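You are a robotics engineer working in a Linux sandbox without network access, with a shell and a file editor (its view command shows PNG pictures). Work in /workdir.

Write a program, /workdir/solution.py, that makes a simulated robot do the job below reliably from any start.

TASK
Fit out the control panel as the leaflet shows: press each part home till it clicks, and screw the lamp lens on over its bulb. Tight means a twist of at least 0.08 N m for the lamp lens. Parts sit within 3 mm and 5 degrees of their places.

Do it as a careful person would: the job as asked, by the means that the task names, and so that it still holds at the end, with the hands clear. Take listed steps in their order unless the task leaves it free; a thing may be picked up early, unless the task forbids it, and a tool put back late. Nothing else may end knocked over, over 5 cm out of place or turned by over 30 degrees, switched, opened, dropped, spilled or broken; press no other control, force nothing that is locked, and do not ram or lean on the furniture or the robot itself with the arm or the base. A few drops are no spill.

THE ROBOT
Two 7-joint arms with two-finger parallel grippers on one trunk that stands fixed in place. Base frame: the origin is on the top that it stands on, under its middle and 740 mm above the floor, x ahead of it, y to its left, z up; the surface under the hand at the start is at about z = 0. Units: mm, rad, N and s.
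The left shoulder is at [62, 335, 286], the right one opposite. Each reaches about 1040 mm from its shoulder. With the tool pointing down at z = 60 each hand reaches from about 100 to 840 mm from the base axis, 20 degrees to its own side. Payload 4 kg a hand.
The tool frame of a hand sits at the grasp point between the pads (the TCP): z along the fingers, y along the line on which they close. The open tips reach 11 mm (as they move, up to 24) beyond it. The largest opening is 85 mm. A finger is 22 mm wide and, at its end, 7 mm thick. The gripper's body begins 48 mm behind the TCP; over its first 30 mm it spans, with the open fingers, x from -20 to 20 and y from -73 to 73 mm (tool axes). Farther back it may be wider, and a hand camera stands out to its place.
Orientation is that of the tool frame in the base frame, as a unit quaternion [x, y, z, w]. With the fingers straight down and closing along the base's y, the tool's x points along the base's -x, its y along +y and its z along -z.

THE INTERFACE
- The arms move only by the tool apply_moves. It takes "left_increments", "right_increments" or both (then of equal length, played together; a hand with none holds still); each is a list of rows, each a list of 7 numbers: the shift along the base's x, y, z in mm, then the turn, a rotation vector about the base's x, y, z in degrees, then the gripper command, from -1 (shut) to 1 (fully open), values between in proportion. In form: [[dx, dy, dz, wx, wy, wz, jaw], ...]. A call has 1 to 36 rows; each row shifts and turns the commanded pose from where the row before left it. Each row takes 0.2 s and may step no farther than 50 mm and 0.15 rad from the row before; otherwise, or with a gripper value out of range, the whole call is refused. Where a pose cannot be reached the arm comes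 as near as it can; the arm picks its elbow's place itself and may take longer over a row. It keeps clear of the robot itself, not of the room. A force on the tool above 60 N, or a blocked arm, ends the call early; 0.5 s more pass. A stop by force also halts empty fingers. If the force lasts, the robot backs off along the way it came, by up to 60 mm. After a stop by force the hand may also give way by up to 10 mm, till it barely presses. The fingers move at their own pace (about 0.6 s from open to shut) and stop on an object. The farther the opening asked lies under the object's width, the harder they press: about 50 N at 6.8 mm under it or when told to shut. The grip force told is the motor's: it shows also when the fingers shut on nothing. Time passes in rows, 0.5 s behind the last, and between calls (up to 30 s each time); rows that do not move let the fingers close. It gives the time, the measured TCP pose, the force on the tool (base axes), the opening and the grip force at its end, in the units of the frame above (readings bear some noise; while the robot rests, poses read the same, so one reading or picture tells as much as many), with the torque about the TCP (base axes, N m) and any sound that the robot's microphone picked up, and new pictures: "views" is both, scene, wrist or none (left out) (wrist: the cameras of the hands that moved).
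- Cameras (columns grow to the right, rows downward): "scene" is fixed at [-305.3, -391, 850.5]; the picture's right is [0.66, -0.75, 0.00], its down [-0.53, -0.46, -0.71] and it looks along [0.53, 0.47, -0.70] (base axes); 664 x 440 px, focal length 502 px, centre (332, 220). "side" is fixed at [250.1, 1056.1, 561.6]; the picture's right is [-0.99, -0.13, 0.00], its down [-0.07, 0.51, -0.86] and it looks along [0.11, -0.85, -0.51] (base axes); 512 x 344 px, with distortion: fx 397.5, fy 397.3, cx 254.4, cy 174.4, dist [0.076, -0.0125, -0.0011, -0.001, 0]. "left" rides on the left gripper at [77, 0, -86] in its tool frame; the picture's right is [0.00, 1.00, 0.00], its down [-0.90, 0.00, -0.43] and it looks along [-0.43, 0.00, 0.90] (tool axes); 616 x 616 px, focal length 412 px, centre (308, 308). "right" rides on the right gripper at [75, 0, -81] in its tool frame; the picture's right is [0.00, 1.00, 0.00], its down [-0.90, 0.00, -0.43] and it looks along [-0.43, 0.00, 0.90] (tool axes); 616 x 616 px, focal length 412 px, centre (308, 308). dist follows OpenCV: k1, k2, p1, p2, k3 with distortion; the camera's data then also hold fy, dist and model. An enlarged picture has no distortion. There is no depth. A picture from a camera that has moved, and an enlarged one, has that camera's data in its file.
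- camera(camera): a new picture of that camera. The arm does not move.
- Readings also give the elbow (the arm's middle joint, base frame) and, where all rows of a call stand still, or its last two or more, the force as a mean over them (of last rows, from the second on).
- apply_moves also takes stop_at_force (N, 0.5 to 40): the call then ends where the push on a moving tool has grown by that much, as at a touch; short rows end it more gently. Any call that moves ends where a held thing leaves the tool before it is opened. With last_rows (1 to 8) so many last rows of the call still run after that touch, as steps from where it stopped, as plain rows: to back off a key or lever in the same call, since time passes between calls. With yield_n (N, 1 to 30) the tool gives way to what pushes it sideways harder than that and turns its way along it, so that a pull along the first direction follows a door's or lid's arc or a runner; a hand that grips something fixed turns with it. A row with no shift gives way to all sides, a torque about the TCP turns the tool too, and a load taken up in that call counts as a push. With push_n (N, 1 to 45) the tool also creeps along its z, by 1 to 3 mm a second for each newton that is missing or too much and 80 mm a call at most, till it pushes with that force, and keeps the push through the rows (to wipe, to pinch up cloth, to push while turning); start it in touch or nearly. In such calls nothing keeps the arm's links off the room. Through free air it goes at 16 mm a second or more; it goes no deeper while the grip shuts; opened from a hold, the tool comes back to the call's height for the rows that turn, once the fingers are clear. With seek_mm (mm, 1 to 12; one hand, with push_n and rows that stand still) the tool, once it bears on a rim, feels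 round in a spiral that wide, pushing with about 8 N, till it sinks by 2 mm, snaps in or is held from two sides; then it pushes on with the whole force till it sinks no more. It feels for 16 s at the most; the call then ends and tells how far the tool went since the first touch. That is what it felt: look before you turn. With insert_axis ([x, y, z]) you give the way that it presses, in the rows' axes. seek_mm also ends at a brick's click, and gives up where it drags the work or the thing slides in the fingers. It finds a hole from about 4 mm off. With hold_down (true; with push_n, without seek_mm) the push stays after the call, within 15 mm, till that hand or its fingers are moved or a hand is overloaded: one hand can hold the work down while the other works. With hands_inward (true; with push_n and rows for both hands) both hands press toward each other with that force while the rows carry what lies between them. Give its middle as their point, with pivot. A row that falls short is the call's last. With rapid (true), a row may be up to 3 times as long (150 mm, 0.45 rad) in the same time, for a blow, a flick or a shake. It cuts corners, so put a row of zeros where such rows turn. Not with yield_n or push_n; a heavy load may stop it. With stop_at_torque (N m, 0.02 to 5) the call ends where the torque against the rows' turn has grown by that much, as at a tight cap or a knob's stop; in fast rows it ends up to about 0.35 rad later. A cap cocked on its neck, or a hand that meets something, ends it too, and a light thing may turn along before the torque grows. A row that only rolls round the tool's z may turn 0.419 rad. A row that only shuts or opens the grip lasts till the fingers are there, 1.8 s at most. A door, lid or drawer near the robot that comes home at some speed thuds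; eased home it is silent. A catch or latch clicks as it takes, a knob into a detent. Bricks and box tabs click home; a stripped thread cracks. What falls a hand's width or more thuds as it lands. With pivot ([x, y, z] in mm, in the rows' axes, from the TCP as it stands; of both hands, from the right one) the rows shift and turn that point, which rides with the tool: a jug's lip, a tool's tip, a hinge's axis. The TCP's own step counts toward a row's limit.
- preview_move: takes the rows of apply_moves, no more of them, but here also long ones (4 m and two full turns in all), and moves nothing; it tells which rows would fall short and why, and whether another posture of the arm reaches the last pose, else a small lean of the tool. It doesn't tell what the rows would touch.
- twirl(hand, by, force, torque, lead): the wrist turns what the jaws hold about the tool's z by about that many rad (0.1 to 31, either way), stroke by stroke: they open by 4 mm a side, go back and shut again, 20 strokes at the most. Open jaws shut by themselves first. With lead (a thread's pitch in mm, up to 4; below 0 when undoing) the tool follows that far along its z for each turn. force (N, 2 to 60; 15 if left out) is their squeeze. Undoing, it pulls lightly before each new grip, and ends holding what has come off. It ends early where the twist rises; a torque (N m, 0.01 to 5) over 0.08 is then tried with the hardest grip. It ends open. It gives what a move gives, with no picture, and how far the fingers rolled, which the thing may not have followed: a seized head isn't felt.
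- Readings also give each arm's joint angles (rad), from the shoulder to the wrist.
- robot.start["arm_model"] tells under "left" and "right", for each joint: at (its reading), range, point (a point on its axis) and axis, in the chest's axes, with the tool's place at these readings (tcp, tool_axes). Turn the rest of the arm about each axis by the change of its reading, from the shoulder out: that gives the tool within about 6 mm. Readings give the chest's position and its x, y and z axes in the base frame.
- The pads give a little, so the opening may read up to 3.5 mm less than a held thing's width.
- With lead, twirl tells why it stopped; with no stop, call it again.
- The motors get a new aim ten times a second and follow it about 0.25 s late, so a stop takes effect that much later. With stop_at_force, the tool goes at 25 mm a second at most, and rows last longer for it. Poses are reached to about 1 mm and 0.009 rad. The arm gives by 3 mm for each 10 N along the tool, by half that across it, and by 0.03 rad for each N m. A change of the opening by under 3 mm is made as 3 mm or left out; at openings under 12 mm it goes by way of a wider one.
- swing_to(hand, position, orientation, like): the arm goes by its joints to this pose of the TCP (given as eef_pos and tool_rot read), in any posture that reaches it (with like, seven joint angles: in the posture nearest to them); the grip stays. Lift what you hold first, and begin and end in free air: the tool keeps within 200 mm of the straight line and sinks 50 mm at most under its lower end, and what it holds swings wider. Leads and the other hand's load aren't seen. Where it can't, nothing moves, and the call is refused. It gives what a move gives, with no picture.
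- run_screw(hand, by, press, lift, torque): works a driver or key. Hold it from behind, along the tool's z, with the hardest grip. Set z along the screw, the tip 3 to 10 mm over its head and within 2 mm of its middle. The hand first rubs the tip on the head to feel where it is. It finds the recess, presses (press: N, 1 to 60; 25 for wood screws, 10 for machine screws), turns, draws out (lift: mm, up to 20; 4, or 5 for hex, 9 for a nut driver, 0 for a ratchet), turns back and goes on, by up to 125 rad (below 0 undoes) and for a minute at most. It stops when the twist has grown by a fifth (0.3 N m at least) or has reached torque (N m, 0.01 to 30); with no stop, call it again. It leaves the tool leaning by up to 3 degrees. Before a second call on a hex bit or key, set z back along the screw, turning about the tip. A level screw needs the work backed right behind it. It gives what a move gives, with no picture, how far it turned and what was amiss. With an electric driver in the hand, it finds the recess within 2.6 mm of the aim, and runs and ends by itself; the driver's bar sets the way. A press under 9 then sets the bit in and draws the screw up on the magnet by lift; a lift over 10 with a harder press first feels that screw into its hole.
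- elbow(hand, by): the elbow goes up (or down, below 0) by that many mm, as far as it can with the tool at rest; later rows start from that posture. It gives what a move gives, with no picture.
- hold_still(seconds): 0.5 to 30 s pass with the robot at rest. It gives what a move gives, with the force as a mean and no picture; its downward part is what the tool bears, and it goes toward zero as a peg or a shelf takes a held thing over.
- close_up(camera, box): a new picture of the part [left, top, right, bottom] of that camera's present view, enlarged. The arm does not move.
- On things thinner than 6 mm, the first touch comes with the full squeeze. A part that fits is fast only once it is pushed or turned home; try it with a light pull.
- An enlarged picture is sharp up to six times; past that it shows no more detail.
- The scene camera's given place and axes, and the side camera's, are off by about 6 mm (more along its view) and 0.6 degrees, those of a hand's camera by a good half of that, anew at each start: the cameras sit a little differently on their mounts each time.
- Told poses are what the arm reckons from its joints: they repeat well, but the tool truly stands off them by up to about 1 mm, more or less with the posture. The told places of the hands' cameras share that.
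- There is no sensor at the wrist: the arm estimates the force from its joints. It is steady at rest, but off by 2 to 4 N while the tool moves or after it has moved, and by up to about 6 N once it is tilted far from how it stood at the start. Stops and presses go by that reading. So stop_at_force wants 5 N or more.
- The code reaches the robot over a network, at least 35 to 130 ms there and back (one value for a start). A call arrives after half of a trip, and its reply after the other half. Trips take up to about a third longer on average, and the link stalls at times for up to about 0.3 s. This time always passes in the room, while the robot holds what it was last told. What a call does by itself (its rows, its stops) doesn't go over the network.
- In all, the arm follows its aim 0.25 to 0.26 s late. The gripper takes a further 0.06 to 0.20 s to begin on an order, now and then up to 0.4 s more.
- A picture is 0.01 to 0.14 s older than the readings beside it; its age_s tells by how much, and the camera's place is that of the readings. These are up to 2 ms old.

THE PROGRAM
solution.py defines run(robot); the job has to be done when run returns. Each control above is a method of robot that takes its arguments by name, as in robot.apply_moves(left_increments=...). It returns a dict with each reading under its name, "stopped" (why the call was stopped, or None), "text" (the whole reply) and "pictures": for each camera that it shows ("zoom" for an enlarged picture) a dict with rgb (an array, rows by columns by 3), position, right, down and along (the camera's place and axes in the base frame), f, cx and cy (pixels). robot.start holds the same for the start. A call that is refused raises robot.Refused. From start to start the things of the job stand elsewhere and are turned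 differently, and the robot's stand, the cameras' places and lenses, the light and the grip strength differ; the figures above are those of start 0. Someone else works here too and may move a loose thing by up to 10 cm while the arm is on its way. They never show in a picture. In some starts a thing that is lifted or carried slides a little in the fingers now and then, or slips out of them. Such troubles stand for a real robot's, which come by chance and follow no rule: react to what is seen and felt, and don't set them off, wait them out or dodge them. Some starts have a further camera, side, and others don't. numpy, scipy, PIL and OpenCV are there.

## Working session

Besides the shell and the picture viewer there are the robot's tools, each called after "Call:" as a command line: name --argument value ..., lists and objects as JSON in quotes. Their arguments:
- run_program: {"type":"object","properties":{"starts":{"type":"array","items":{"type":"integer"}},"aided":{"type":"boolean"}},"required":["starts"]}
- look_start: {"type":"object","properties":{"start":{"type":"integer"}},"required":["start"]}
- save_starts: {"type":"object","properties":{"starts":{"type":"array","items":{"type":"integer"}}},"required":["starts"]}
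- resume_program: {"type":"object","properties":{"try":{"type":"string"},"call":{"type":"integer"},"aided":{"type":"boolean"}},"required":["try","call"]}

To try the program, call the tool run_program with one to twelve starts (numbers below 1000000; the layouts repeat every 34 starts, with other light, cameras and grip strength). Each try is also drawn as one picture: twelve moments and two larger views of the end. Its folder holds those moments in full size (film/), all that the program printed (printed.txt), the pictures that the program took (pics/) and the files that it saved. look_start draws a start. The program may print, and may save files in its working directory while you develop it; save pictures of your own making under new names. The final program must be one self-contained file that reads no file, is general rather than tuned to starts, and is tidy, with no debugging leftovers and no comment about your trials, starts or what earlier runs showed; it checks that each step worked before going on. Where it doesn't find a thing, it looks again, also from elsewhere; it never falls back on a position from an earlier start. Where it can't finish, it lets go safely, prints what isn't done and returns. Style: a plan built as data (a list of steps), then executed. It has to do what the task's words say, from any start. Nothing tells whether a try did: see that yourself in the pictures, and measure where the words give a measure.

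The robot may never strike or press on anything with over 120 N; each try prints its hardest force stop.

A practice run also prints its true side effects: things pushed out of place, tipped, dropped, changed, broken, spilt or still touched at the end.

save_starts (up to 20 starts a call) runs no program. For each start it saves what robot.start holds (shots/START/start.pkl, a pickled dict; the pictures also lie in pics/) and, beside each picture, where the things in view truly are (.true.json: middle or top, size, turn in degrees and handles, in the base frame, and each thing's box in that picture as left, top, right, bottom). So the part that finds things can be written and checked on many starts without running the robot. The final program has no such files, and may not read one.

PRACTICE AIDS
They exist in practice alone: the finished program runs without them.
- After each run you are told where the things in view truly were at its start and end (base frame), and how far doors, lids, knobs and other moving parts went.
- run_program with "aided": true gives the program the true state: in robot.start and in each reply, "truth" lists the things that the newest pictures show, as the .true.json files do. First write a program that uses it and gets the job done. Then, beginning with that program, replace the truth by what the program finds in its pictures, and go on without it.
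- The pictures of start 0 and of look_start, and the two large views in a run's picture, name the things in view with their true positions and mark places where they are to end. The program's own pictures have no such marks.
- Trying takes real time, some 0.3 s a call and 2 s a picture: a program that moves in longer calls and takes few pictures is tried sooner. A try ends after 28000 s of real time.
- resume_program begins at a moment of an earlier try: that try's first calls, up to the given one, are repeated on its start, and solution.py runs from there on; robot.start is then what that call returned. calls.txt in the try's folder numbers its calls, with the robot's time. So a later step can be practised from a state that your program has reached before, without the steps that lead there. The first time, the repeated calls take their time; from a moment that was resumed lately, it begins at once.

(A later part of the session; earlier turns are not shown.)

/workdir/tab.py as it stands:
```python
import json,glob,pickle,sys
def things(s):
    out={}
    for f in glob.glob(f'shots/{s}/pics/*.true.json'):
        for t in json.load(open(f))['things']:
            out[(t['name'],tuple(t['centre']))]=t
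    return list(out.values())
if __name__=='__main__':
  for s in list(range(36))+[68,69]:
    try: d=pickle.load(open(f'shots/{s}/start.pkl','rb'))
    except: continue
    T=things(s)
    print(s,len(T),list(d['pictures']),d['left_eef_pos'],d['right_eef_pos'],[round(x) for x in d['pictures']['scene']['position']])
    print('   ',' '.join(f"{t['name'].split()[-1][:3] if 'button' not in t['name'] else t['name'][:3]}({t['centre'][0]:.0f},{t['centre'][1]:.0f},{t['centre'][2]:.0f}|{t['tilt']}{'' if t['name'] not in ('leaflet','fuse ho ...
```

```bash
cd /workdir && cat dev_fit.py dev_parts.py mosaic.py; ls runs runs/009_start0 runs/009_start0/pics | head -80; cat shots/0/pics/000_scene.true.json | head -c 1500
```

```text
exec(open('src/10_geometry.py').read())
import pickle
from scipy.optimize import least_squares
np.set_printoptions(precision=2,suppress=True,linewidth=200)
def campose(l):
    return pose(Rotation.from_matrix(np.column_stack([l['right'],l['down'],l['along']])).as_matrix(),l['position'])
def proj(l,C,P):
    q=(P-C[:3,3])@C[:3,:3]
    return q[:,:2]/q[:,2:]*l['f']+[l['cx']-.5,l['cy']-.5]
def allpts(solids):
    return np.vstack([np.vstack([s.corners,s.creases[:,0],s.creases[:,1]]) for s in solids])
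def samples(solids,T,l,C,spacing=8,creases=True):
    eye=apply(inverse(T),C[:3,3]);out=[];off=0
    P=allpts(solids);uv=proj(l,C,apply(T,P))
    for k,s in enumerate(solids):
        n=len(s.corners);m=len(s.creases)
        h=cv2.convexHull(uv[off:off+n].astype('f'),returnPoints=False)[:,0]+off
        I,J=list(h),list(np.roll(h,-1));cr=[0]*len(I)
        if creases:
          for c in range(m):
            d=unit(eye-s.creases[c,0])
            if d@s.creases[c,2]>.15 and d@s.creases[c,3]>.15: I.append(off+n+c);J.append(off+n+m+c);cr.append(1)
        I,J,cr=np.array(I),np.array(J),np.array(cr);ln=np.linalg.norm(uv[J]-uv[I],axis=1);cum=np.r_[0,np.cumsum(ln)]
        sp=min(spacing,cum[-1]/12)
        t=np.arange(sp/2,cum[-1],sp);e=np.searchsorted(cum,t)-1;f=(t-cum[e])/ln[e]
        i,j=I[e],J[e];p=P[i]*(1-f[:,None])+P[j]*f[:,None];tg=unit(uv[j]-uv[i])
        ok=np.ones(len(p),bool);ray=p-eye;dist=np.linalg.norm(ray,axis=1);ray/=dist[:,None]
        for k2,s2 in enumerate(solids):
            if k2!=k: ok&=s2.entry(eye,ray,.05)>dist-.3
        if s.material=='skip': ok[:]=False
        out.append(np.column_stack([i,j,f,tg[:,1],-tg[:,0],cr[e],np.full(len(i),k)])[ok]);off+=n+2*m
    return np.vstack(out)
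def pts(P,S): return P[S[:,0].astype(int)]*(1-S[:,2:3])+P[S[:,1].astype(int)]*S[:,2:3]
def search(img,uv,n,L):
    o=np.arange(-L-2,L+2.01,.5);t=np.column_stack([-n[:,1],n[:,0]]);pr=0
    for a in (-1.5,0,1.5):
        q=(uv+a*t)[:,None]+o[None,:,None]*n[:,None]
        pr=pr+cv2.remap(img,q[...,0].astype('f'),q[...,1].astype('f'),cv2.INTER_LINEAR,borderMode=cv2.BORDER_REPLICATE)/3
    g=np.linalg.norm(pr[:,4:]-pr[:,:-4],axis=2);o=o[2:-2]
    pk=(g[:,1:-1]>=g[:,:-2])&(g[:,1:-1]>g[:,2:])
    sc=pk*np.minimum(g[:,1:-1],40)*np.exp(-.5*(o[1:-1]/(L*.6))**2);k=sc.argmax(1)+1;r=np.arange(len(k))
    a,b,c=g[r,k-1],g[r,k],g[r,k+1];d=o[k]+.25*(a-c)/np.minimum(a-2*b+c,-1e-6)
    ok=(sc.max(1)>4)&(uv.min(1)>L+3)&(uv[:,0]<img.shape[1]-L-3)&(uv[:,1]<img.shape[0]-L-3)
    return d,ok
def draw(l,C,solids,T,scale=1):
    im=cv2.resize(l['rgb'],None,fx=scale,fy=scale).copy();S=samples(solids,T,l,C,4);uv=(proj(l,C,apply(T,pts(allpts(solids),S)))+.5)*scale-.5
    for p,c in zip(uv,S[:,5]): cv2.circle(im,(int(p[0]*8),int(p[1]*8)),8,(255,0,255) if not c else (0,255,255),-1,cv2.LINE_AA,3)
    return im
def fit(L,build,par,sig,cams,ranges,creases=True):
    """par: dict of values; sig: dict of prior sigmas; build(par,l)->(solids,T); cams(par,l)->C"""
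    keys=[k for k in par if sig.get(k,5)>0];x0=np.array([par[k] for k in keys],float);sg=np.array([sig.get(k,5) for k in keys]);x=x0.copy()
    imgs=[cv2.GaussianBlur(l['rgb'].astype('f'),(0,0),.8) for l in L]
    for rng in ranges:
        p=dict(par,**dict(zip(keys,x)));obs=[];cache={}
        for l,img in zip(L,imgs):
            so,T=build(p,l,cache);C=cams(p,l);S=samples(so,T,l,C,creases=creases);W=apply(T,pts(allpts(so),S));uv=proj(l,C,W)
            sc=l['f']/np.linalg.norm(W.mean(0)-C[:3,3]);d,ok=search(img,uv,S[:,3:5],max(2,rng*sc))
            obs.append((S[ok],((uv*S[:,3:5]).sum(1)+d)[ok],sc))
        def res(x):
            p=dict(par,**dict(zip(keys,x)));r=[];cache={};pc={}
            for l,(S,tg,sc) in zip(L,obs):
                so,T=build(p,l,cache)
                if id(so) not in pc: pc[id(so)]=allpts(so)
                r.append(((proj(l,cams(p,l),apply(T,pts(pc[id(so)],S)))*S[:,3:5]).sum(1)-tg)/sc/(rng*.25))
            return np.concatenate(r)
        for it in range(2):
            r0=res(x);Jm=np.column_stack([(res(x+np.eye(len(x))[i]*1e-3)-r0)/1e-3 for i in range(len(x))]);dx=0*x
            for k in range(8):
                w=1/(1+(r0+Jm@dx)**2)**2*.2
                dx=-np.linalg.solve(Jm.T@(Jm*w[:,None])+np.diag(1/sg**2),Jm.T@(w*r0)+(x-x0)/sg**2)
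            x=x+dx
            if np.abs(dx).max()<.5: break
        print(rng,len(r0),'median mm',np.median(np.abs(r0+Jm@dx))*rng*.25,flush=True)
    return dict(par,**dict(zip(keys,x)))
def six(p,n): return nudge(np.array([p[n+str(i)] for i in range(6)])*[1,1,1,.01745,.01745,.01745])
exec(open('dev_fit.py').read())
import sys
p0=pickle.load(open('panelfit2.pkl','rb'))
A=pickle.load(open('runs/006_start0/log.pkl','rb'));B=pickle.load(open('runs/007_start0/log.pkl','rb'))
# left hand-eye from panel
src=open('dev_panel.py').read();exec(src[src.index('def build'):src.index('def cams')])
LL=[l for l in B if l['tag']=='panel' and l['hand']=='left']
for i,l in enumerate(LL): l['C']=campose(l);l['k']=i
sig={k:0 for k in p0};pl=dict(p0)
for i in range(6):
    pl['e%d'%i]=0;sig['e%d'%i]=10 if i<3 else .5
    for k in range(3): pl[f'v{k}_{i}']=0;sig[f'v{k}_{i}']=.3 if i<3 else .03
pl=fit(LL,build,pl,sig,lambda p,l:l['C']@six(p,'e')@six(p,f"v{l['k']}_"),[6,6,4,4,3,2,1,.5])
print('left',[round(pl['e%d'%i],2) for i in range(6)])
for l in A+B: l['C']=campose(l)@six(pl if l['hand']=='left' else p0,'e')
pickle.dump(A+B,open('calib0.pkl','wb'))
import pickle,cv2,numpy as np,sys
def ortho(pic,x0,x1,y0,y1,s,z=10):
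    W=int((y1-y0)*s);H=int((x1-x0)*s)
    Y,X=np.meshgrid(y1-(np.arange(W)+.5)/s,x1-(np.arange(H)+.5)/s)
    P=np.stack([X,Y,np.full_like(X,z)],-1)-pic['position']
    d=P@pic['along'];u=P@pic['right']/d*pic['f']+pic['cx']-.5;v=P@pic['down']/d*pic['f']+pic['cy']-.5
    return cv2.remap(pic['rgb'],u.astype('f'),v.astype('f'),cv2.INTER_LINEAR)
if __name__=='__main__':
  for k,rng in enumerate([range(1,17),range(17,34)]):
    T=[]
    for s in list(rng)[:16]:
        d=pickle.load(open(f'shots/{s}/start.pkl','rb'))['pictures']
        a=np.hstack([d['left']['rgb'][:400][::-1,::-1],d['right']['rgb'][:400][::-1,::-1]])
        a=cv2.resize(a,None,fx=.55,fy=.55,interpolation=cv2.INTER_AREA).copy()
        cv2.putText(a,str(s),(5,20),0,.7,(255,0,255),2);T.append(a)
    cv2.imwrite(f'pics/m{k}.png',np.vstack([np.hstack(T[i:i+2]) for i in range(0,16,2)])[...,::-1])
runs:
002_start1
004_start0
005_start0
006_start0
007_start0
008_start0
009_start0
009_start1
009_start12
009_start14
009_start16
009_start18
009_start24
009_start28
009_start5
009_start6
009_start7
009_start9

runs/009_start0:
calls.txt
film
film.png
log.pkl
pics
printed.txt
solution.py

runs/009_start0/pics:
000_left.json
000_left.png
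000_right.json
000_right.png
000_scene.json
000_scene.png
000_side.json
000_side.png
008_zoom.json
008_zoom.png
012_zoom.json
012_zoom.png
016_zoom.json
016_zoom.png
020_zoom.json
020_zoom.png
024_zoom.json
024_zoom.png
027_zoom.json
027_zoom.png
032_zoom.json
032_zoom.png
037_zoom.json
037_zoom.png
040_zoom.json
040_zoom.png
044_zoom.json
044_zoom.png
048_zoom.json
048_zoom.png
052_zoom.json
052_zoom.png
{"time_s": 0.0, "things": [{"name": "porcelain fuse", "centre": [413.0, 554.0, 12.0], "size": [24.0, 54.0, 39.0], "yaw": 123.0, "tilt": 100, "foot_top_z": [-3.0, 27.0], "box": [240, 137, 257, 154]}, {"name": "porcelain fuse", "centre": [343.0, 365.0, 12.0], "size": [24.0, 54.0, 39.0], "yaw": -103.0, "tilt": 100, "foot_top_z": [-3.0, 27.0], "box": [267, 178, 289, 196]}, {"name": "porcelain fuse", "centre": [103.0, 153.0, 12.0], "size": [24.0, 54.0, 39.0], "yaw": -21.0, "tilt": 100, "foot_top_z": [-3.0, 27.0], "box": [255, 273, 278, 298]}, {"name": "link plug", "centre": [453.0, 594.0, 7.0], "size": [38.0, 14.0, 28.0], "yaw": 174.0, "tilt": 90, "foot_top_z": [0.0, 14.0], "box": [242, 129, 257, 139]}, {"name": "link plug", "centre": [216.0, 383.0, 7.0], "size": [38.0, 14.0, 28.0], "yaw": -153.0, "tilt": 90, "foot_top_z": [0.0, 14.0], "box": [227, 202, 243, 218]}, {"name": "blue relay", "centre": [169.0, 120.0, 11.0], "size": [22.0, 28.0, 44.0], "yaw": -109.0, "tilt": 90, "foot_top_z": [0.0, 22.0], "box": [290, 266, 310, 288]}, {"name": "blue relay", "centre": [163.0, -100.0, 11.0], "size": [22.0, 28.0, 44.0], "yaw": 33.0, "tilt": 90, "foot_top_z": [0.0, 22.0], "box": [370, 323, 386, 348]}, {"name": "blue relay", "centre": [140.0, 7.0, 11.0], "size": [22.0, 28.0, 44.0], "yaw": -145.0, "tilt": 90, "foot_top_z": [0.0, 22.0], "box": [321, 302, 336, 326]}, {"name": "brake timer",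 "centre": [461.0, 53.0, 29.0], "size": [44.0, 44.0, 59.0], "yaw": -4.0, "tilt": 60, "foot_top_z": [-5.0, 
```

```bash
cd /workdir && cat > sv.py <<'E'
import pickle,cv2,numpy as np,sys
def load(s):
    L=pickle.load(open(f'runs/009_start{s}/log.pkl','rb'))
    for l in L: l['rgb']=cv2.imdecode(l['rgb'],1)
    return L
if __name__=='__main__':
    L=load(sys.argv[1]);im=[cv2.resize(l['rgb'],(480,480),interpolation=cv2.INTER_AREA) for l in L]
    while len(im)<12: im.append(0*im[0])
    cv2.imwrite('pics/sv.png',np.vstack([np.hstack(im[k:k+4]) for k in (0,4,8)])[...,::-1])
E
python3 sv.py 0
```

```text
(no output)
```

View /workdir/pics/sv.png

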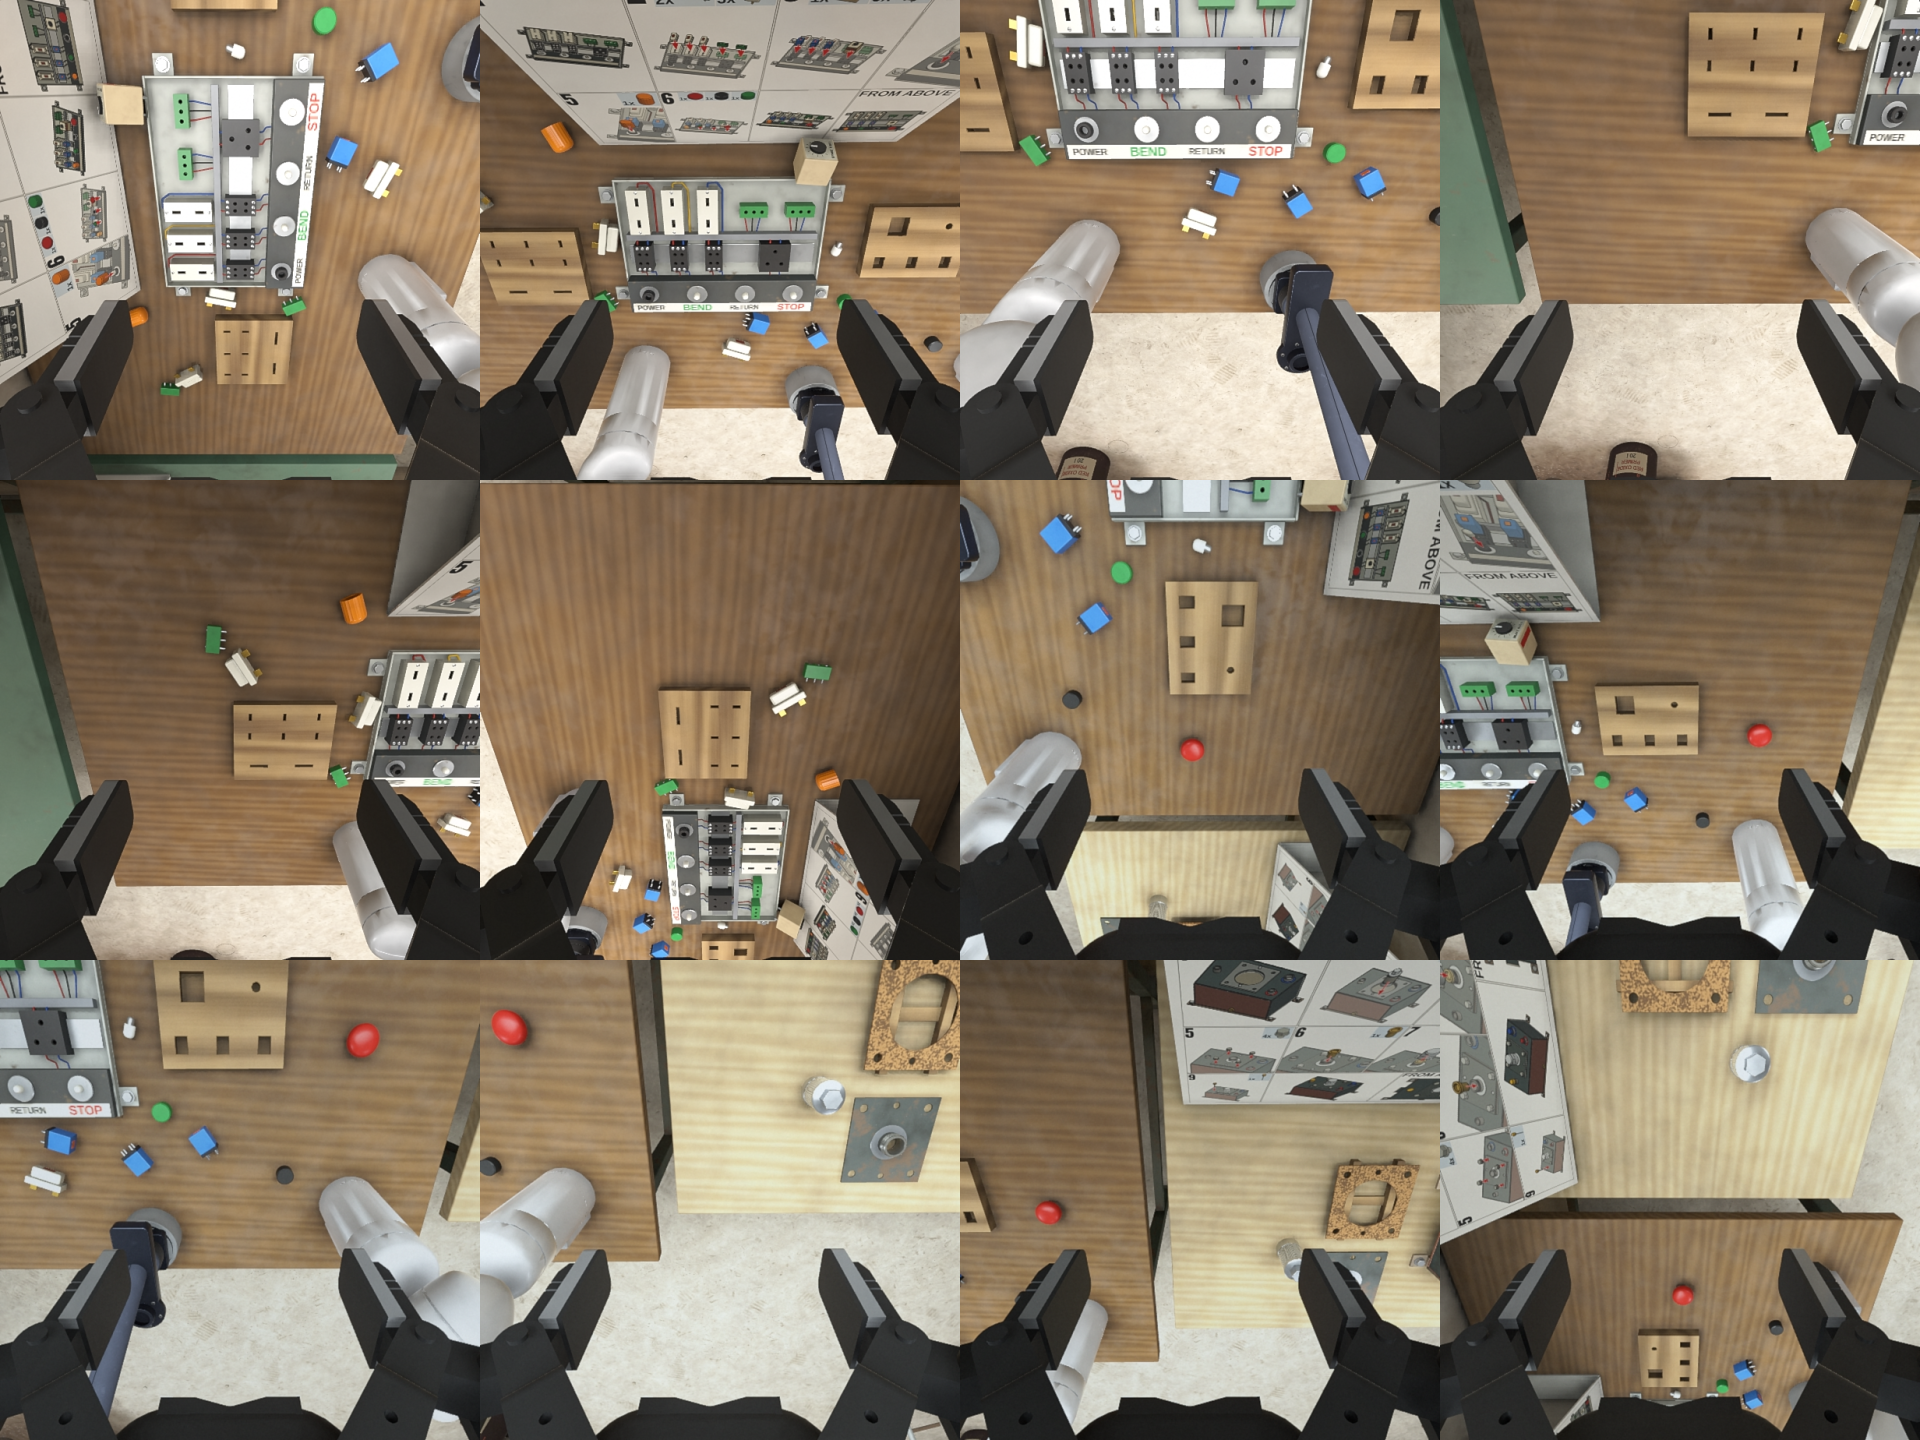

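```bash
cd /workdir && python3 sv.py 7 && cp pics/sv.png pics/sv7.png && python3 - <<'E'
import pickle,cv2,numpy as np
L=pickle.load(open('calib0.pkl','rb'))
print([(i,l['tag'],l['hand']) for i,l in enumerate(L)])
P=[l for l in L if l['tag']!='panel']
im=[cv2.resize(l['rgb'],(240,240),interpolation=cv2.INTER_AREA) for l in P]
print(len(im))
while len(im)%8: im.append(0*im[0])
cv2.imwrite('pics/parts.png',np.vstack([np.hstack(im[k:k+8]) for k in range(0,len(im),8)])[...,::-1])
E
```

```text
[(0, 'panel', 'right'), (1, 'panel', 'right'), (2, 'panel', 'right'), (3, 'fuse', 'right'), (4, 'bulb', 'right'), (5, 'relay', 'right'), (6, 'plug', 'right'), (7, 'panel', 'right'), (8, 'panel', 'right'), (9, 'panel', 'right'), (10, 'fuse', 'right'), (11, 'bulb', 'right'), (12, 'panel', 'right'), (13, 'panel', 'right'), (14, 'panel', 'right'), (15, 'fuse', 'right'), (16, 'relay', 'right'), (17, 'plug', 'right'), (18, 'panel', 'right'), (19, 'panel', 'right'), (20, 'panel', 'right'), (21, 'fuse', 'right'), (22, 'relay', 'right'), (23, 'plug', 'right'), (24, 'panel', 'right'), (25, 'panel', 'right'), (26, 'panel', 'right'), (27, 'panel', 'right'), (28, 'panel', 'right'), (29, 'panel', 'right'), (30, 'panel', 'right'), (31, 'panel', 'right'), (32, 'panel', 'right'), (33, 'panel', 'right'), (34, 'panel', 'right'), (35, 'timer', 'right'), (36, 'timer', 'right'), (37, 'timer', 'right'), (38, 'timer', 'right'), (39, 'red', 'right'), (40, 'red', 'right'), (41, 'red', 'right'), (42, 'green', 'right'), (43, 'green', 'right'), (44, 'green', 'right'), (45, 'bulb', 'right'), (46, 'bulb', 'right'), (47, 'bulb', 'right'), (48, 'lens', 'left'), (49, 'lens', 'left'), (50, 'lens', 'left'), (51, 'lens', 'left'), (52, 'plug', 'left'), (53, 'plug', 'left'), (54, 'plug', 'left'), (55, 'plug', 'left'), (56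, 'fuse', 'left'), (57, 'fuse', 'left'), (58, 'fuse', 'left'), (59, 'fuse', 'left'), (60, 'panel', 'left'), (61, 'panel', 'left'), (62, 'panel', 'left')]
37
```

View /workdir/pics/sv7.png

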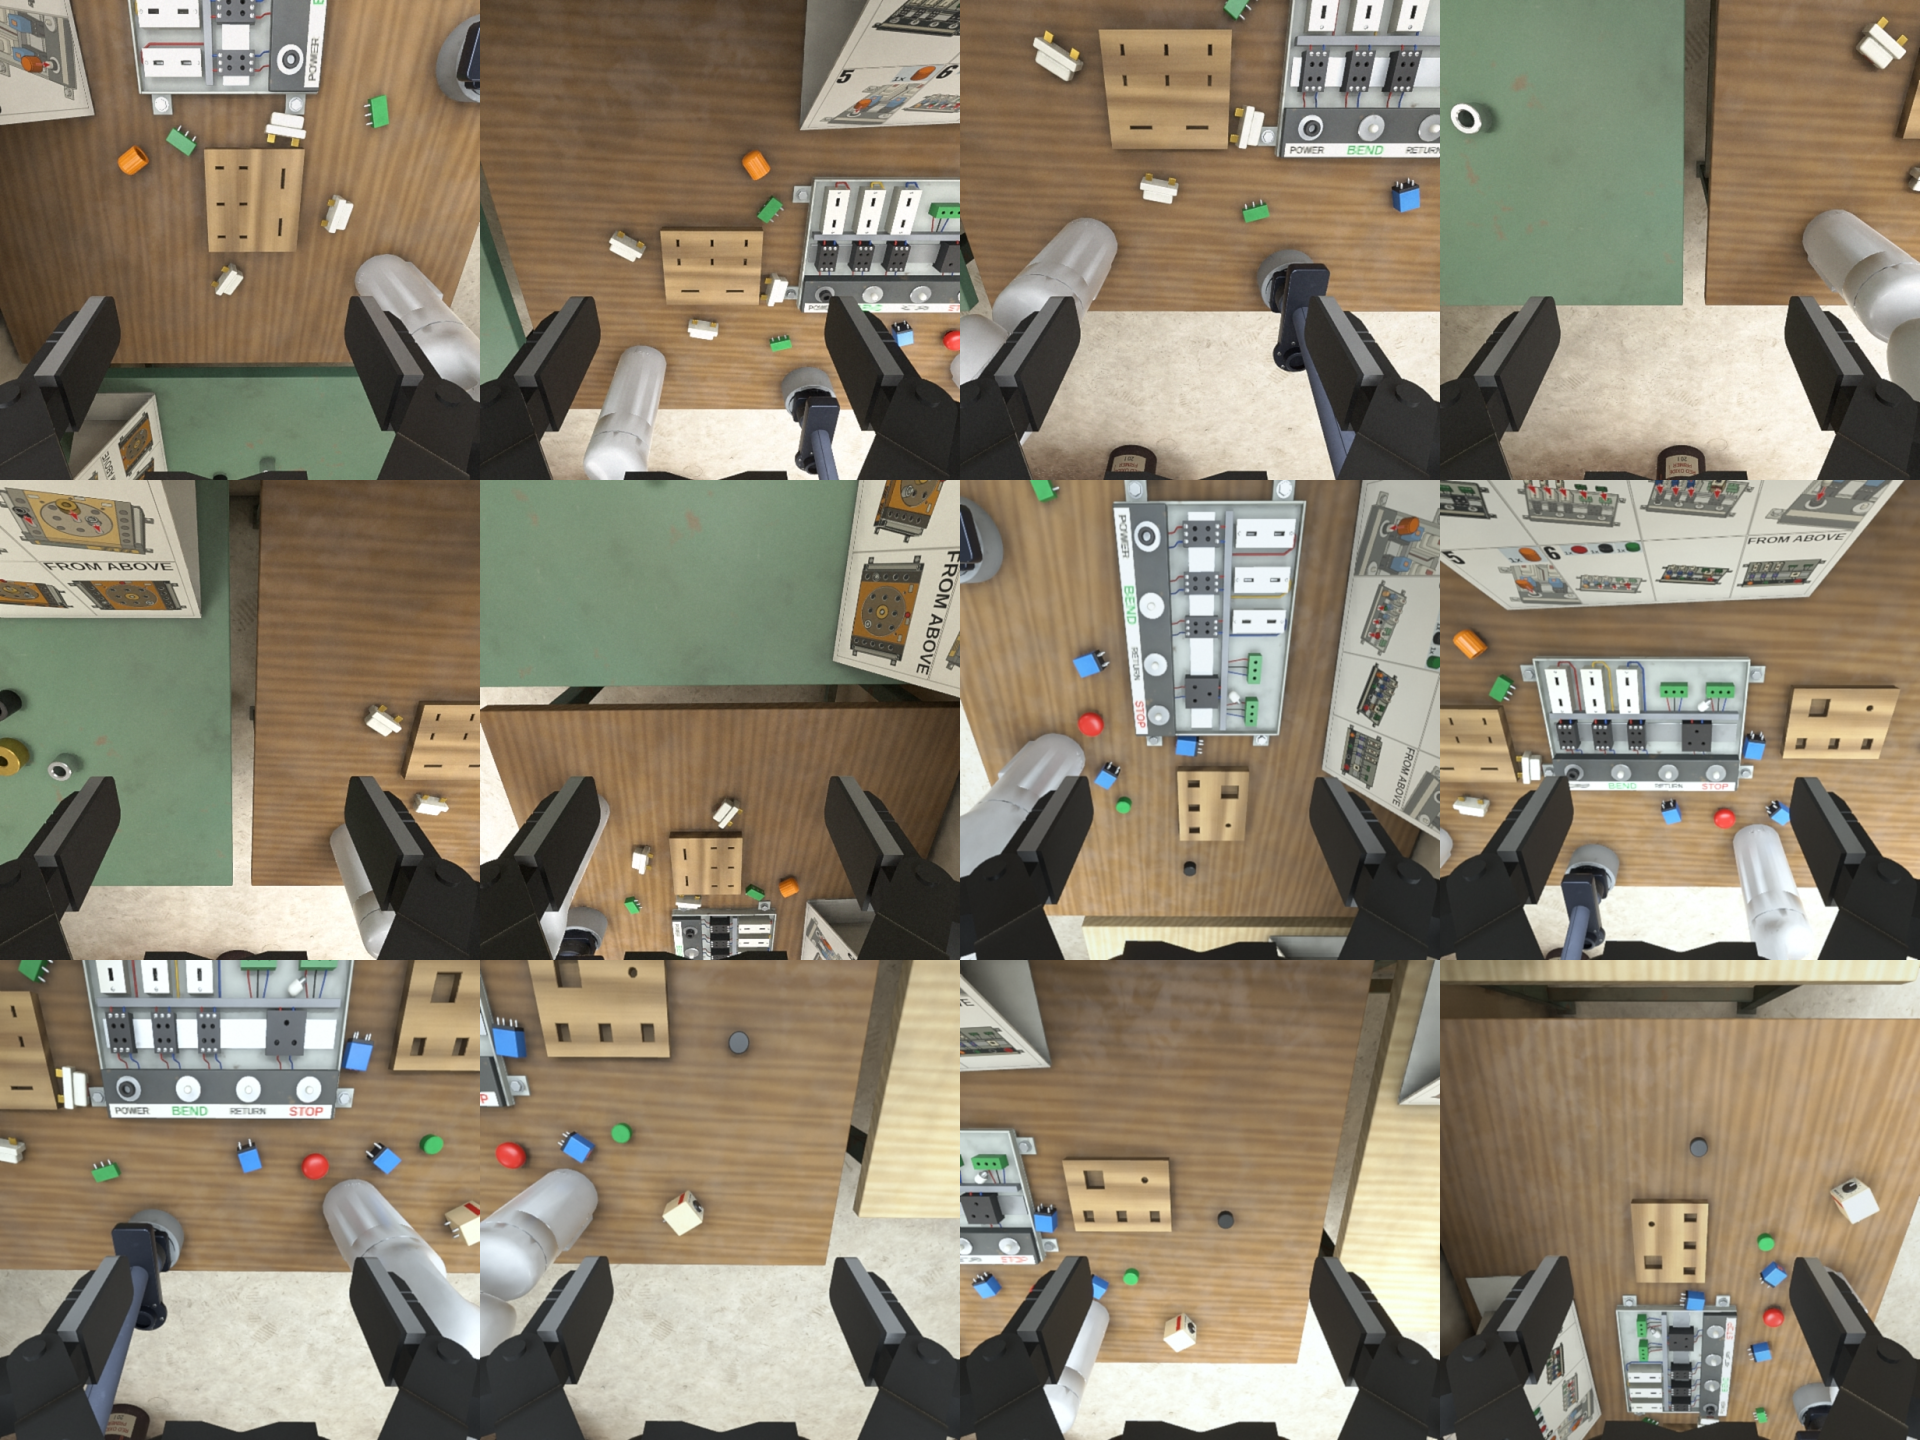

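View /workdir/pics/parts.png

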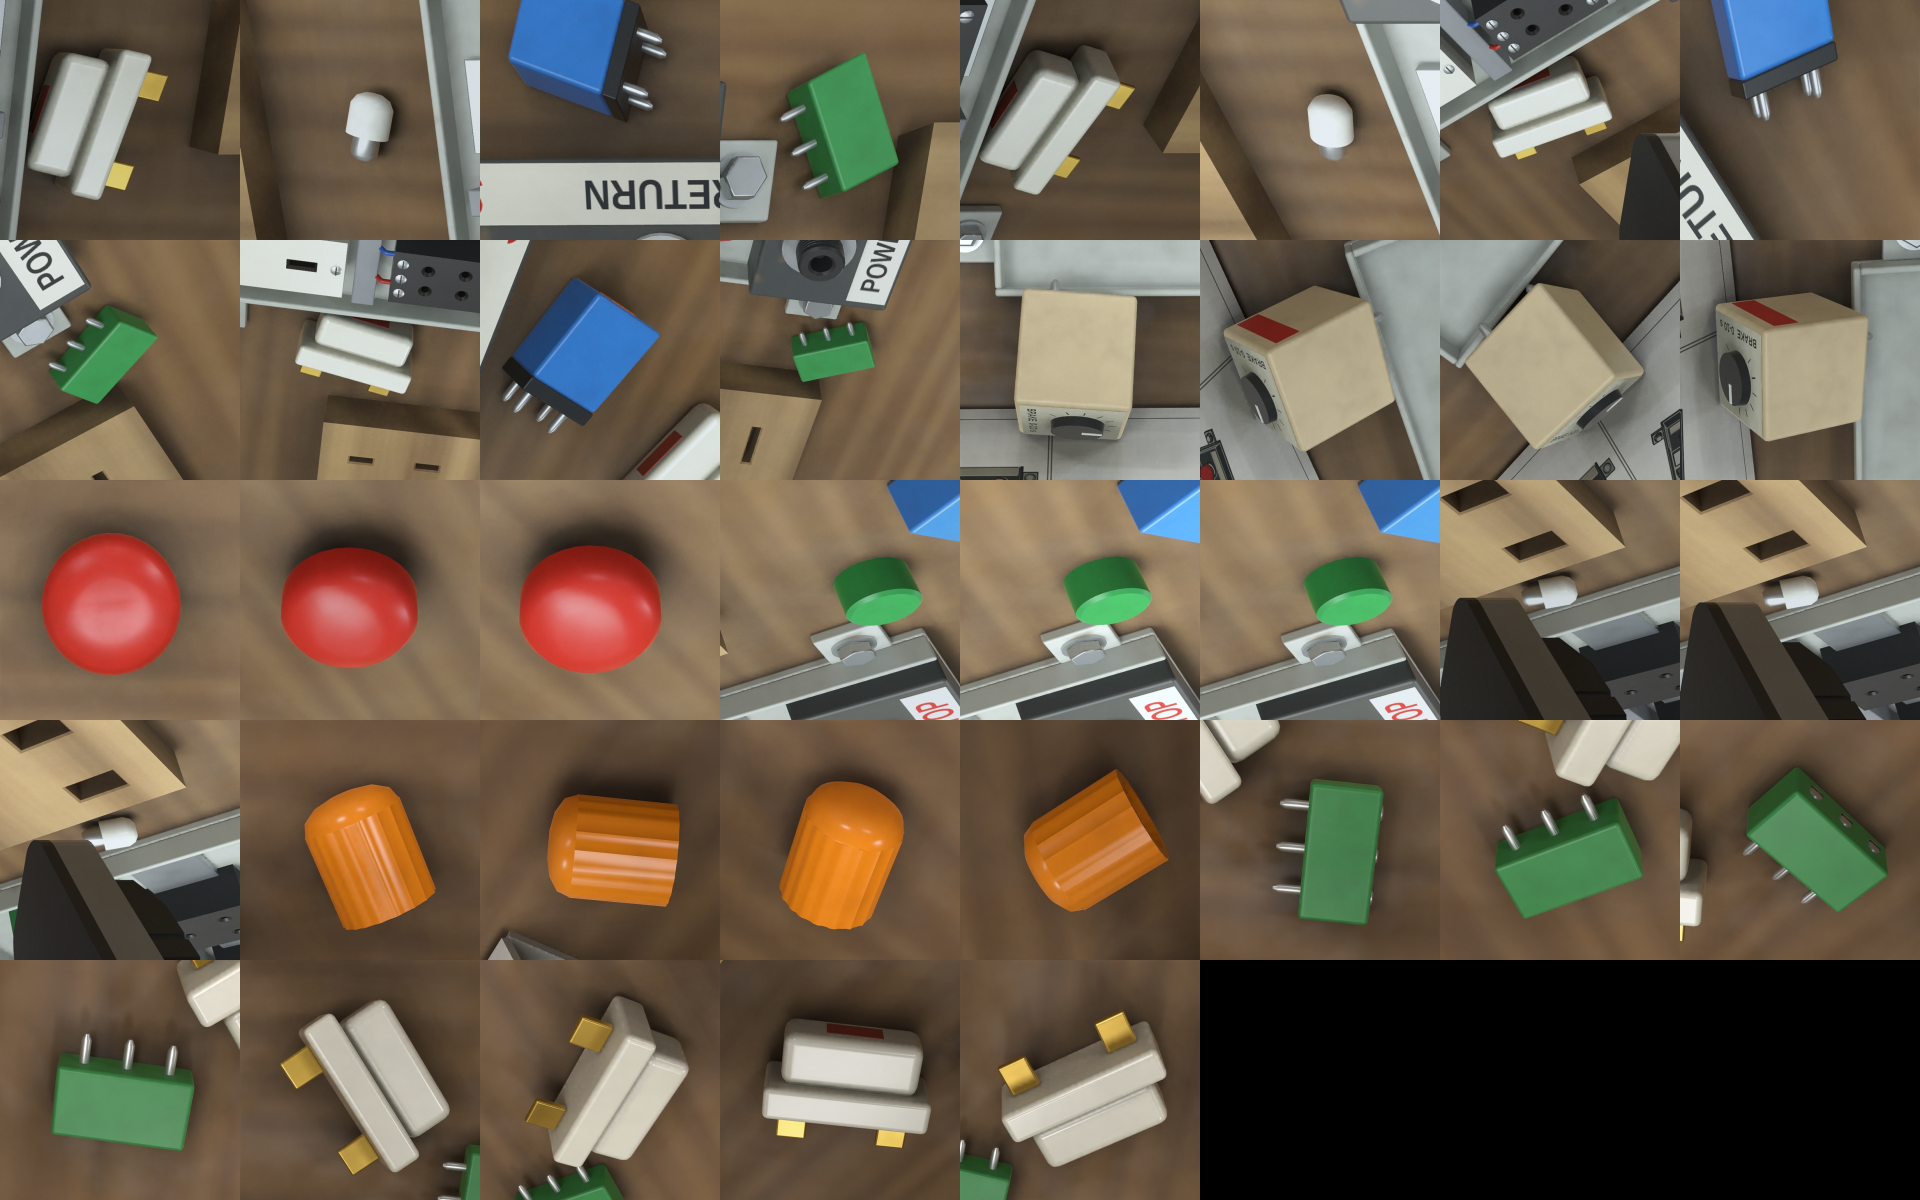

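```bash
cd /workdir
python3 - <<'E'
from tab import things
import numpy as np,collections
rel=collections.defaultdict(list)
for s in range(34):
    T=things(s);p=[t for t in T if 'panel' in t['name']]
    if not p: print(s,'no panel');continue
    p=p[0]
    for t in T: rel[t['name']].append([t['centre'][0],t['centre'][1]-p['centre'][1],t['centre'][2],t['yaw'],t['tilt'],p['centre'][1],*t['size']])
np.set_printoptions(precision=0,suppress=True,linewidth=200)
for k,v in rel.items():
    v=np.array(v);print(k,len(v),v.min(0)[:6],v.max(0)[:6],np.median(v,0)[6:])
for k in ('fuse holder','relay holder'):
    if k in rel: print(np.array(rel[k])[:,:5].T)
E
cat dev_panel3.py | head -40
```

```text
0 no panel
1 no panel
2 no panel
3 no panel
4 no panel
5 no panel
6 no panel
7 no panel
8 no panel
9 no panel
10 no panel
11 no panel
12 no panel
13 no panel
14 no panel
15 no panel
16 no panel
17 no panel
18 no panel
19 no panel
20 no panel
21 no panel
22 no panel
23 no panel
24 no panel
25 no panel
26 no panel
27 no panel
28 no panel
29 no panel
30 no panel
31 no panel
32 no panel
33 no panel
exec(open('dev_fit.py').read())
p0=pickle.load(open('panelfit2.pkl','rb'))
L=[l for l in pickle.load(open('runs/006_start0/log.pkl','rb')) if l['tag']=='panel']
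for i,l in enumerate(L): l['k']=i//3
L2=[l for l in pickle.load(open('runs/007_start0/log.pkl','rb')) if l['tag']=='panel' and l['hand']=='right']
for i,l in enumerate(L2): l['k']=6+i
L+=L2
for l in L: l['C']=campose(l)@six(p0,'e')@six(p0,f"v{l['k']}_")
T0=shift(320.45,179.94,0.75)@six(p0,'T')
par=dict(bz=27.5,dz=30,dr=16,sz=38,sr=5,sr2=4,lz=42,lr=10,li=5.6,ldz=28.5,barx=-83,barl=62,barw=320,lx=-105,ll=16,lw=308,wx=114,ww=320,wz=16,wt=3,gx=90,gy=168,gl=26,gw=22,gz=4,fl=4,ux=24,ul=9.6,uw=300,uz=18,al=33,aw=300,az=8,nz=12,nr=7,ny=170,gx2=-92)
def build(p,l,cache):
    if 's' not in cache:
        g=type('o',(),p);S=[]
        for i in range(3):
            S.append(box('skip',-10,125-56*i,g.fl,(46,28,26-g.fl)));S.append(box('w',68,125-52*i,g.fl,(70,30,26-g.fl)))
            S.append(disc('m',-76,42-80*i,g.bz,g.dr,g.dz-g.bz));S.append(lathe('w',-76,42-80*i,[(g.sr,g.dz),(g.sr,g.sz-1.5),(g.sr2,g.sz)],rims=(2,)))
        S.append(box('skip',-10,-84,g.fl,(50,48,26-g.fl)))
        for i in range(2): S.append(box('g',68,-48-70*i,g.fl,(18,42,24-g.fl)))
        S.append(disc('d',-76,122,g.ldz,g.lr,g.lz-g.ldz));S.append(lathe('h',-76,122,[(g.li,g.lz+.01)]));S.append(lathe('h',-76,122,[(g.dr,g.ldz)]))
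        S.append(box('d',g.barx,0,g.wz,(g.barl,g.barw,g.bz-g.wz),1));S.append(box('d',g.ux,0,g.fl,(g.ul,g.uw,g.uz-g.fl)));S.append(box('d',-10,0,g.fl,(g.al,g.aw,g.az-g.fl)))
        S.append(Solid(box('w',g.lx,0,g.bz,(g.ll,g.lw,.01)).corners,'w'))
        S.append(box('w',g.wx-g.wt/2,0,0,(g.wt,g.ww,g.wz)))
        for a in(-1,1):
            S.append(box('w',0,a*(g.ww-g.wt)/2,0,(2*g.wx,g.wt,g.wz)))
            for x in (g.gx,g.gx2): S.append(box('w',x,a*g.gy,0,(g.gl,g.gw,g.gz)));S.append(disc('w',x,a*g.ny,g.gz,g.nr,g.nz-g.gz))
        cache['s']=S
    return cache['s'],T0
cams=lambda p,l:l['C']
p=fit(L,build,par,{},cams,[3,3,2,2,1.2,.8,.5])
print({k:round(float(v),1) for k,v in p.items()})
T=[draw(L[i],cams(p,L[i]),*build(p,L[i],{})) for i in (10,19)]
cv2.imwrite('pics/a.png',np.vstack([np.hstack(T[i:i+2]) for i in range(0,len(T),2)])[...,::-1])
```

```bash
cd /workdir && python3 - <<'E'
from tab import things
import numpy as np,collections,glob,json
print(sorted({t['name'] for s in range(34) for t in things(s)}))
print([t for t in things(0) if t['size'][0]>100])
print(json.load(open('shots/0/pics/000_scene.true.json')).keys())
rel=collections.defaultdict(list)
for s in range(34):
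    T=things(s);p=[t for t in T if t['size'][0]>300 and t['size'][2]<80]
    if not p: print(s,'no panel');continue
    p=p[0]
    for t in T: rel[t['name']].append([t['centre'][0],t['centre'][1]-p['centre'][1],t['centre'][2],t['yaw'],t['tilt'],p['centre'][1],*t['size']])
np.set_printoptions(precision=0,suppress=True,linewidth=200)
for k,v in rel.items():
    v=np.array(v);print(k,len(v),v.min(0)[:6],v.max(0)[:6],np.median(v,0)[6:])
E
```

```text
['black button head', 'blue relay', 'brake timer', 'fuse holder', 'green button head', 'lamp lens', 'leaflet', 'link plug', 'pilot bulb', 'porcelain fuse', 'red button head', 'relay holder']
[{'name': 'fuse holder', 'centre': [285.0, 490.0, 9.0], 'size': [160.0, 140.0, 18.0], 'yaw': -90.0, 'tilt': 0, 'foot_top_z': [0.0, 18.0], 'box': [247, 0, 488, 109]}, {'name': 'leaflet', 'centre': [581.0, 143.0, 133.0], 'size': [420.0, 193.0, 265.0], 'yaw': -90.0, 'tilt': 0, 'foot_top_z': [0.0, 265.0], 'box': [0, 269, 221, 616]}]
dict_keys(['time_s', 'things'])
0 no panel
1 no panel
2 no panel
3 no panel
4 no panel
5 no panel
6 no panel
7 no panel
8 no panel
9 no panel
10 no panel
11 no panel
12 no panel
13 no panel
14 no panel
15 no panel
16 no panel
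17 no panel
18 no panel
19 no panel
20 no panel
21 no panel
22 no panel
23 no panel
24 no panel
25 no panel
26 no panel
27 no panel
28 no panel
29 no panel
30 no panel
31 no panel
32 no panel
33 no panel
```

```bash
cd /workdir && python3 - <<'E'
from tab import things
import numpy as np,collections,glob,json
np.set_printoptions(precision=0,suppress=True,linewidth=200)
for s in range(34):
    T=things(s);g=lambda n:[(*t['centre'],t['yaw'],t['tilt']) for t in T if t['name']==n]
    f,r,l=g('fuse holder'),g('relay holder'),g('leaflet')
    P=np.array([t['centre'] for t in T if t['size'][0]<100])
    print(s,np.array(f),np.array(r),np.array(l)[:,[0,1,3]].ravel() if l else '',P.min(0)[:2],P.max(0)[:2])
E
```

```text
0 [[285. 490.   9. -90.   0.]] [] [581. 143. -90.] [ 103. -313.] [494. 594.]
1 [[285. 190.   9. -90.   0.]] [] [ 574. -179.  -90.] [  21. -579.] [491. 339.]
2 [] [[ 330. -330.    9.  -90.    0.]] [604. -23. -84.] [ 101. -504.] [513. 423.]
3 [] [[ 330. -330.    9.  -90.    0.]] [ 578. -111.  -96.] [ 102. -451.] [491. 422.]
4 [] [[ 330. -380.    9.  -90.    0.]] [ 587. -145.  -95.] [  71. -505.] [492. 374.]
5 [] [[ 330. -530.    9.  -90.    0.]] [ 598. -255.  -93.] [  47. -681.] [500. 208.]
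6 [[235. 240.   9. -90.   0.]] [] [534. -99. -81.] [  56. -536.] [445. 389.]
7 [] [[ 330. -430.    9.  -90.    0.]] [ 609. -140.  -88.] [  38. -600.] [458. 326.]
8 [[324. 493.   9. -89.   0.]] [] [614. 128. -89.] [  63. -249.] [549. 634.]
9 [] [[ 330. -230.    9.  -90.    0.]] [604. 141. -87.] [  52. -295.] [571. 445.]
10 [] [[ 379. -267.    9.  -90.    0.]] [573. -38. -91.] [  53. -368.] [461. 536.]
11 [] [[ 280. -280.    9.  -90.    0.]] [543.  -6. -94.] [  40. -458.] [399. 479.]
12 [] [[ 330. -330.    9.  -90.    0.]] [621.  -6. -91.] [  49. -470.] [484. 405.]
13 [] [[ 330. -280.    9.  -90.    0.]] [558.   9. -90.] [  43. -415.] [425. 497.]
14 [] [[ 330. -430.    9.  -90.    0.]] [584. -85. -93.] [  69. -589.] [451. 322.]
15 [[285. 390.   9. -90.   0.]] [] [599. -25. -85.] [  63. -361.] [545. 523.]
16 [] [[ 366. -201.    9.  -92.    0.]] [561.  76. -91.] [  -8. -398.] [530. 525.]
17 [] [[ 330. -330.    9.  -90.    0.]] [593. -95. -93.] [  43. -453.] [467. 434.]
18 [] [[264. -79.   9. -95.   0.]] [555. 277. -95.] [ -41. -228.] [393. 706.]
19 [] [[ 330. -280.    9.  -90.    0.]] [583.  63. -92.] [  29. -433.] [501. 340.]
20 [] [[ 330. -330.    9.  -90.    0.]] [585. -36. -87.] [  60. -487.] [559. 324.]
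21 [] [[ 330. -230.    9.  -90.    0.]] [601.  50. -84.] [ 128. -361.] [601. 516.]
22 [] [[ 330. -230.    9.  -90.    0.]] [612. 139. -91.] [ 142. -391.] [527. 548.]
23 [] [[ 324. -336.    9.  -86.    0.]] [596.  61. -87.] [  17. -438.] [489. 455.]
24 [[288.  69.   9. -87.   0.]] [[ 330. -530.    9.  -90.    0.]] [ 603. -183.  -92.] [  76. -715.] [492. 272.]
25 [[199. 266.   9. -93.   0.]] [] [620. -18. -88.] [  98. -461.] [451. 454.]
26 [] [[ 306. -331.    9. -100.    0.]] [554. -22. -91.] [  63. -517.] [486. 437.]
27 [] [[ 330. -330.    9.  -90.    0.]] [608.  75. -88.] [  77. -477.] [450. 460.]
28 [[285. 390.   9. -90.   0.]] [[ 330. -230.    9.  -90.    0.]] [597. 145. -85.] [  34. -369.] [458. 516.]
29 [] [[ 330. -230.    9.  -90.    0.]] [601. 150. -83.] [  80. -373.] [480. 554.]
30 [] [[ 330. -130.    9.  -90.    0.]] [588. 214. -86.] [  97. -267.] [552. 583.]
31 [] [[ 337. -234.    9.  -96.    0.]] [604.  -5. -84.] [ 136. -406.] [470. 509.]
32 [] [[ 330. -530.    9.  -90.    0.]] [ 568. -196.  -87.] [  93. -544.] [468. 248.]
33 [] [[ 330. -230.    9.  -90.    0.]] [597.  47. -87.] [ 106. -382.] [488. 539.]
```

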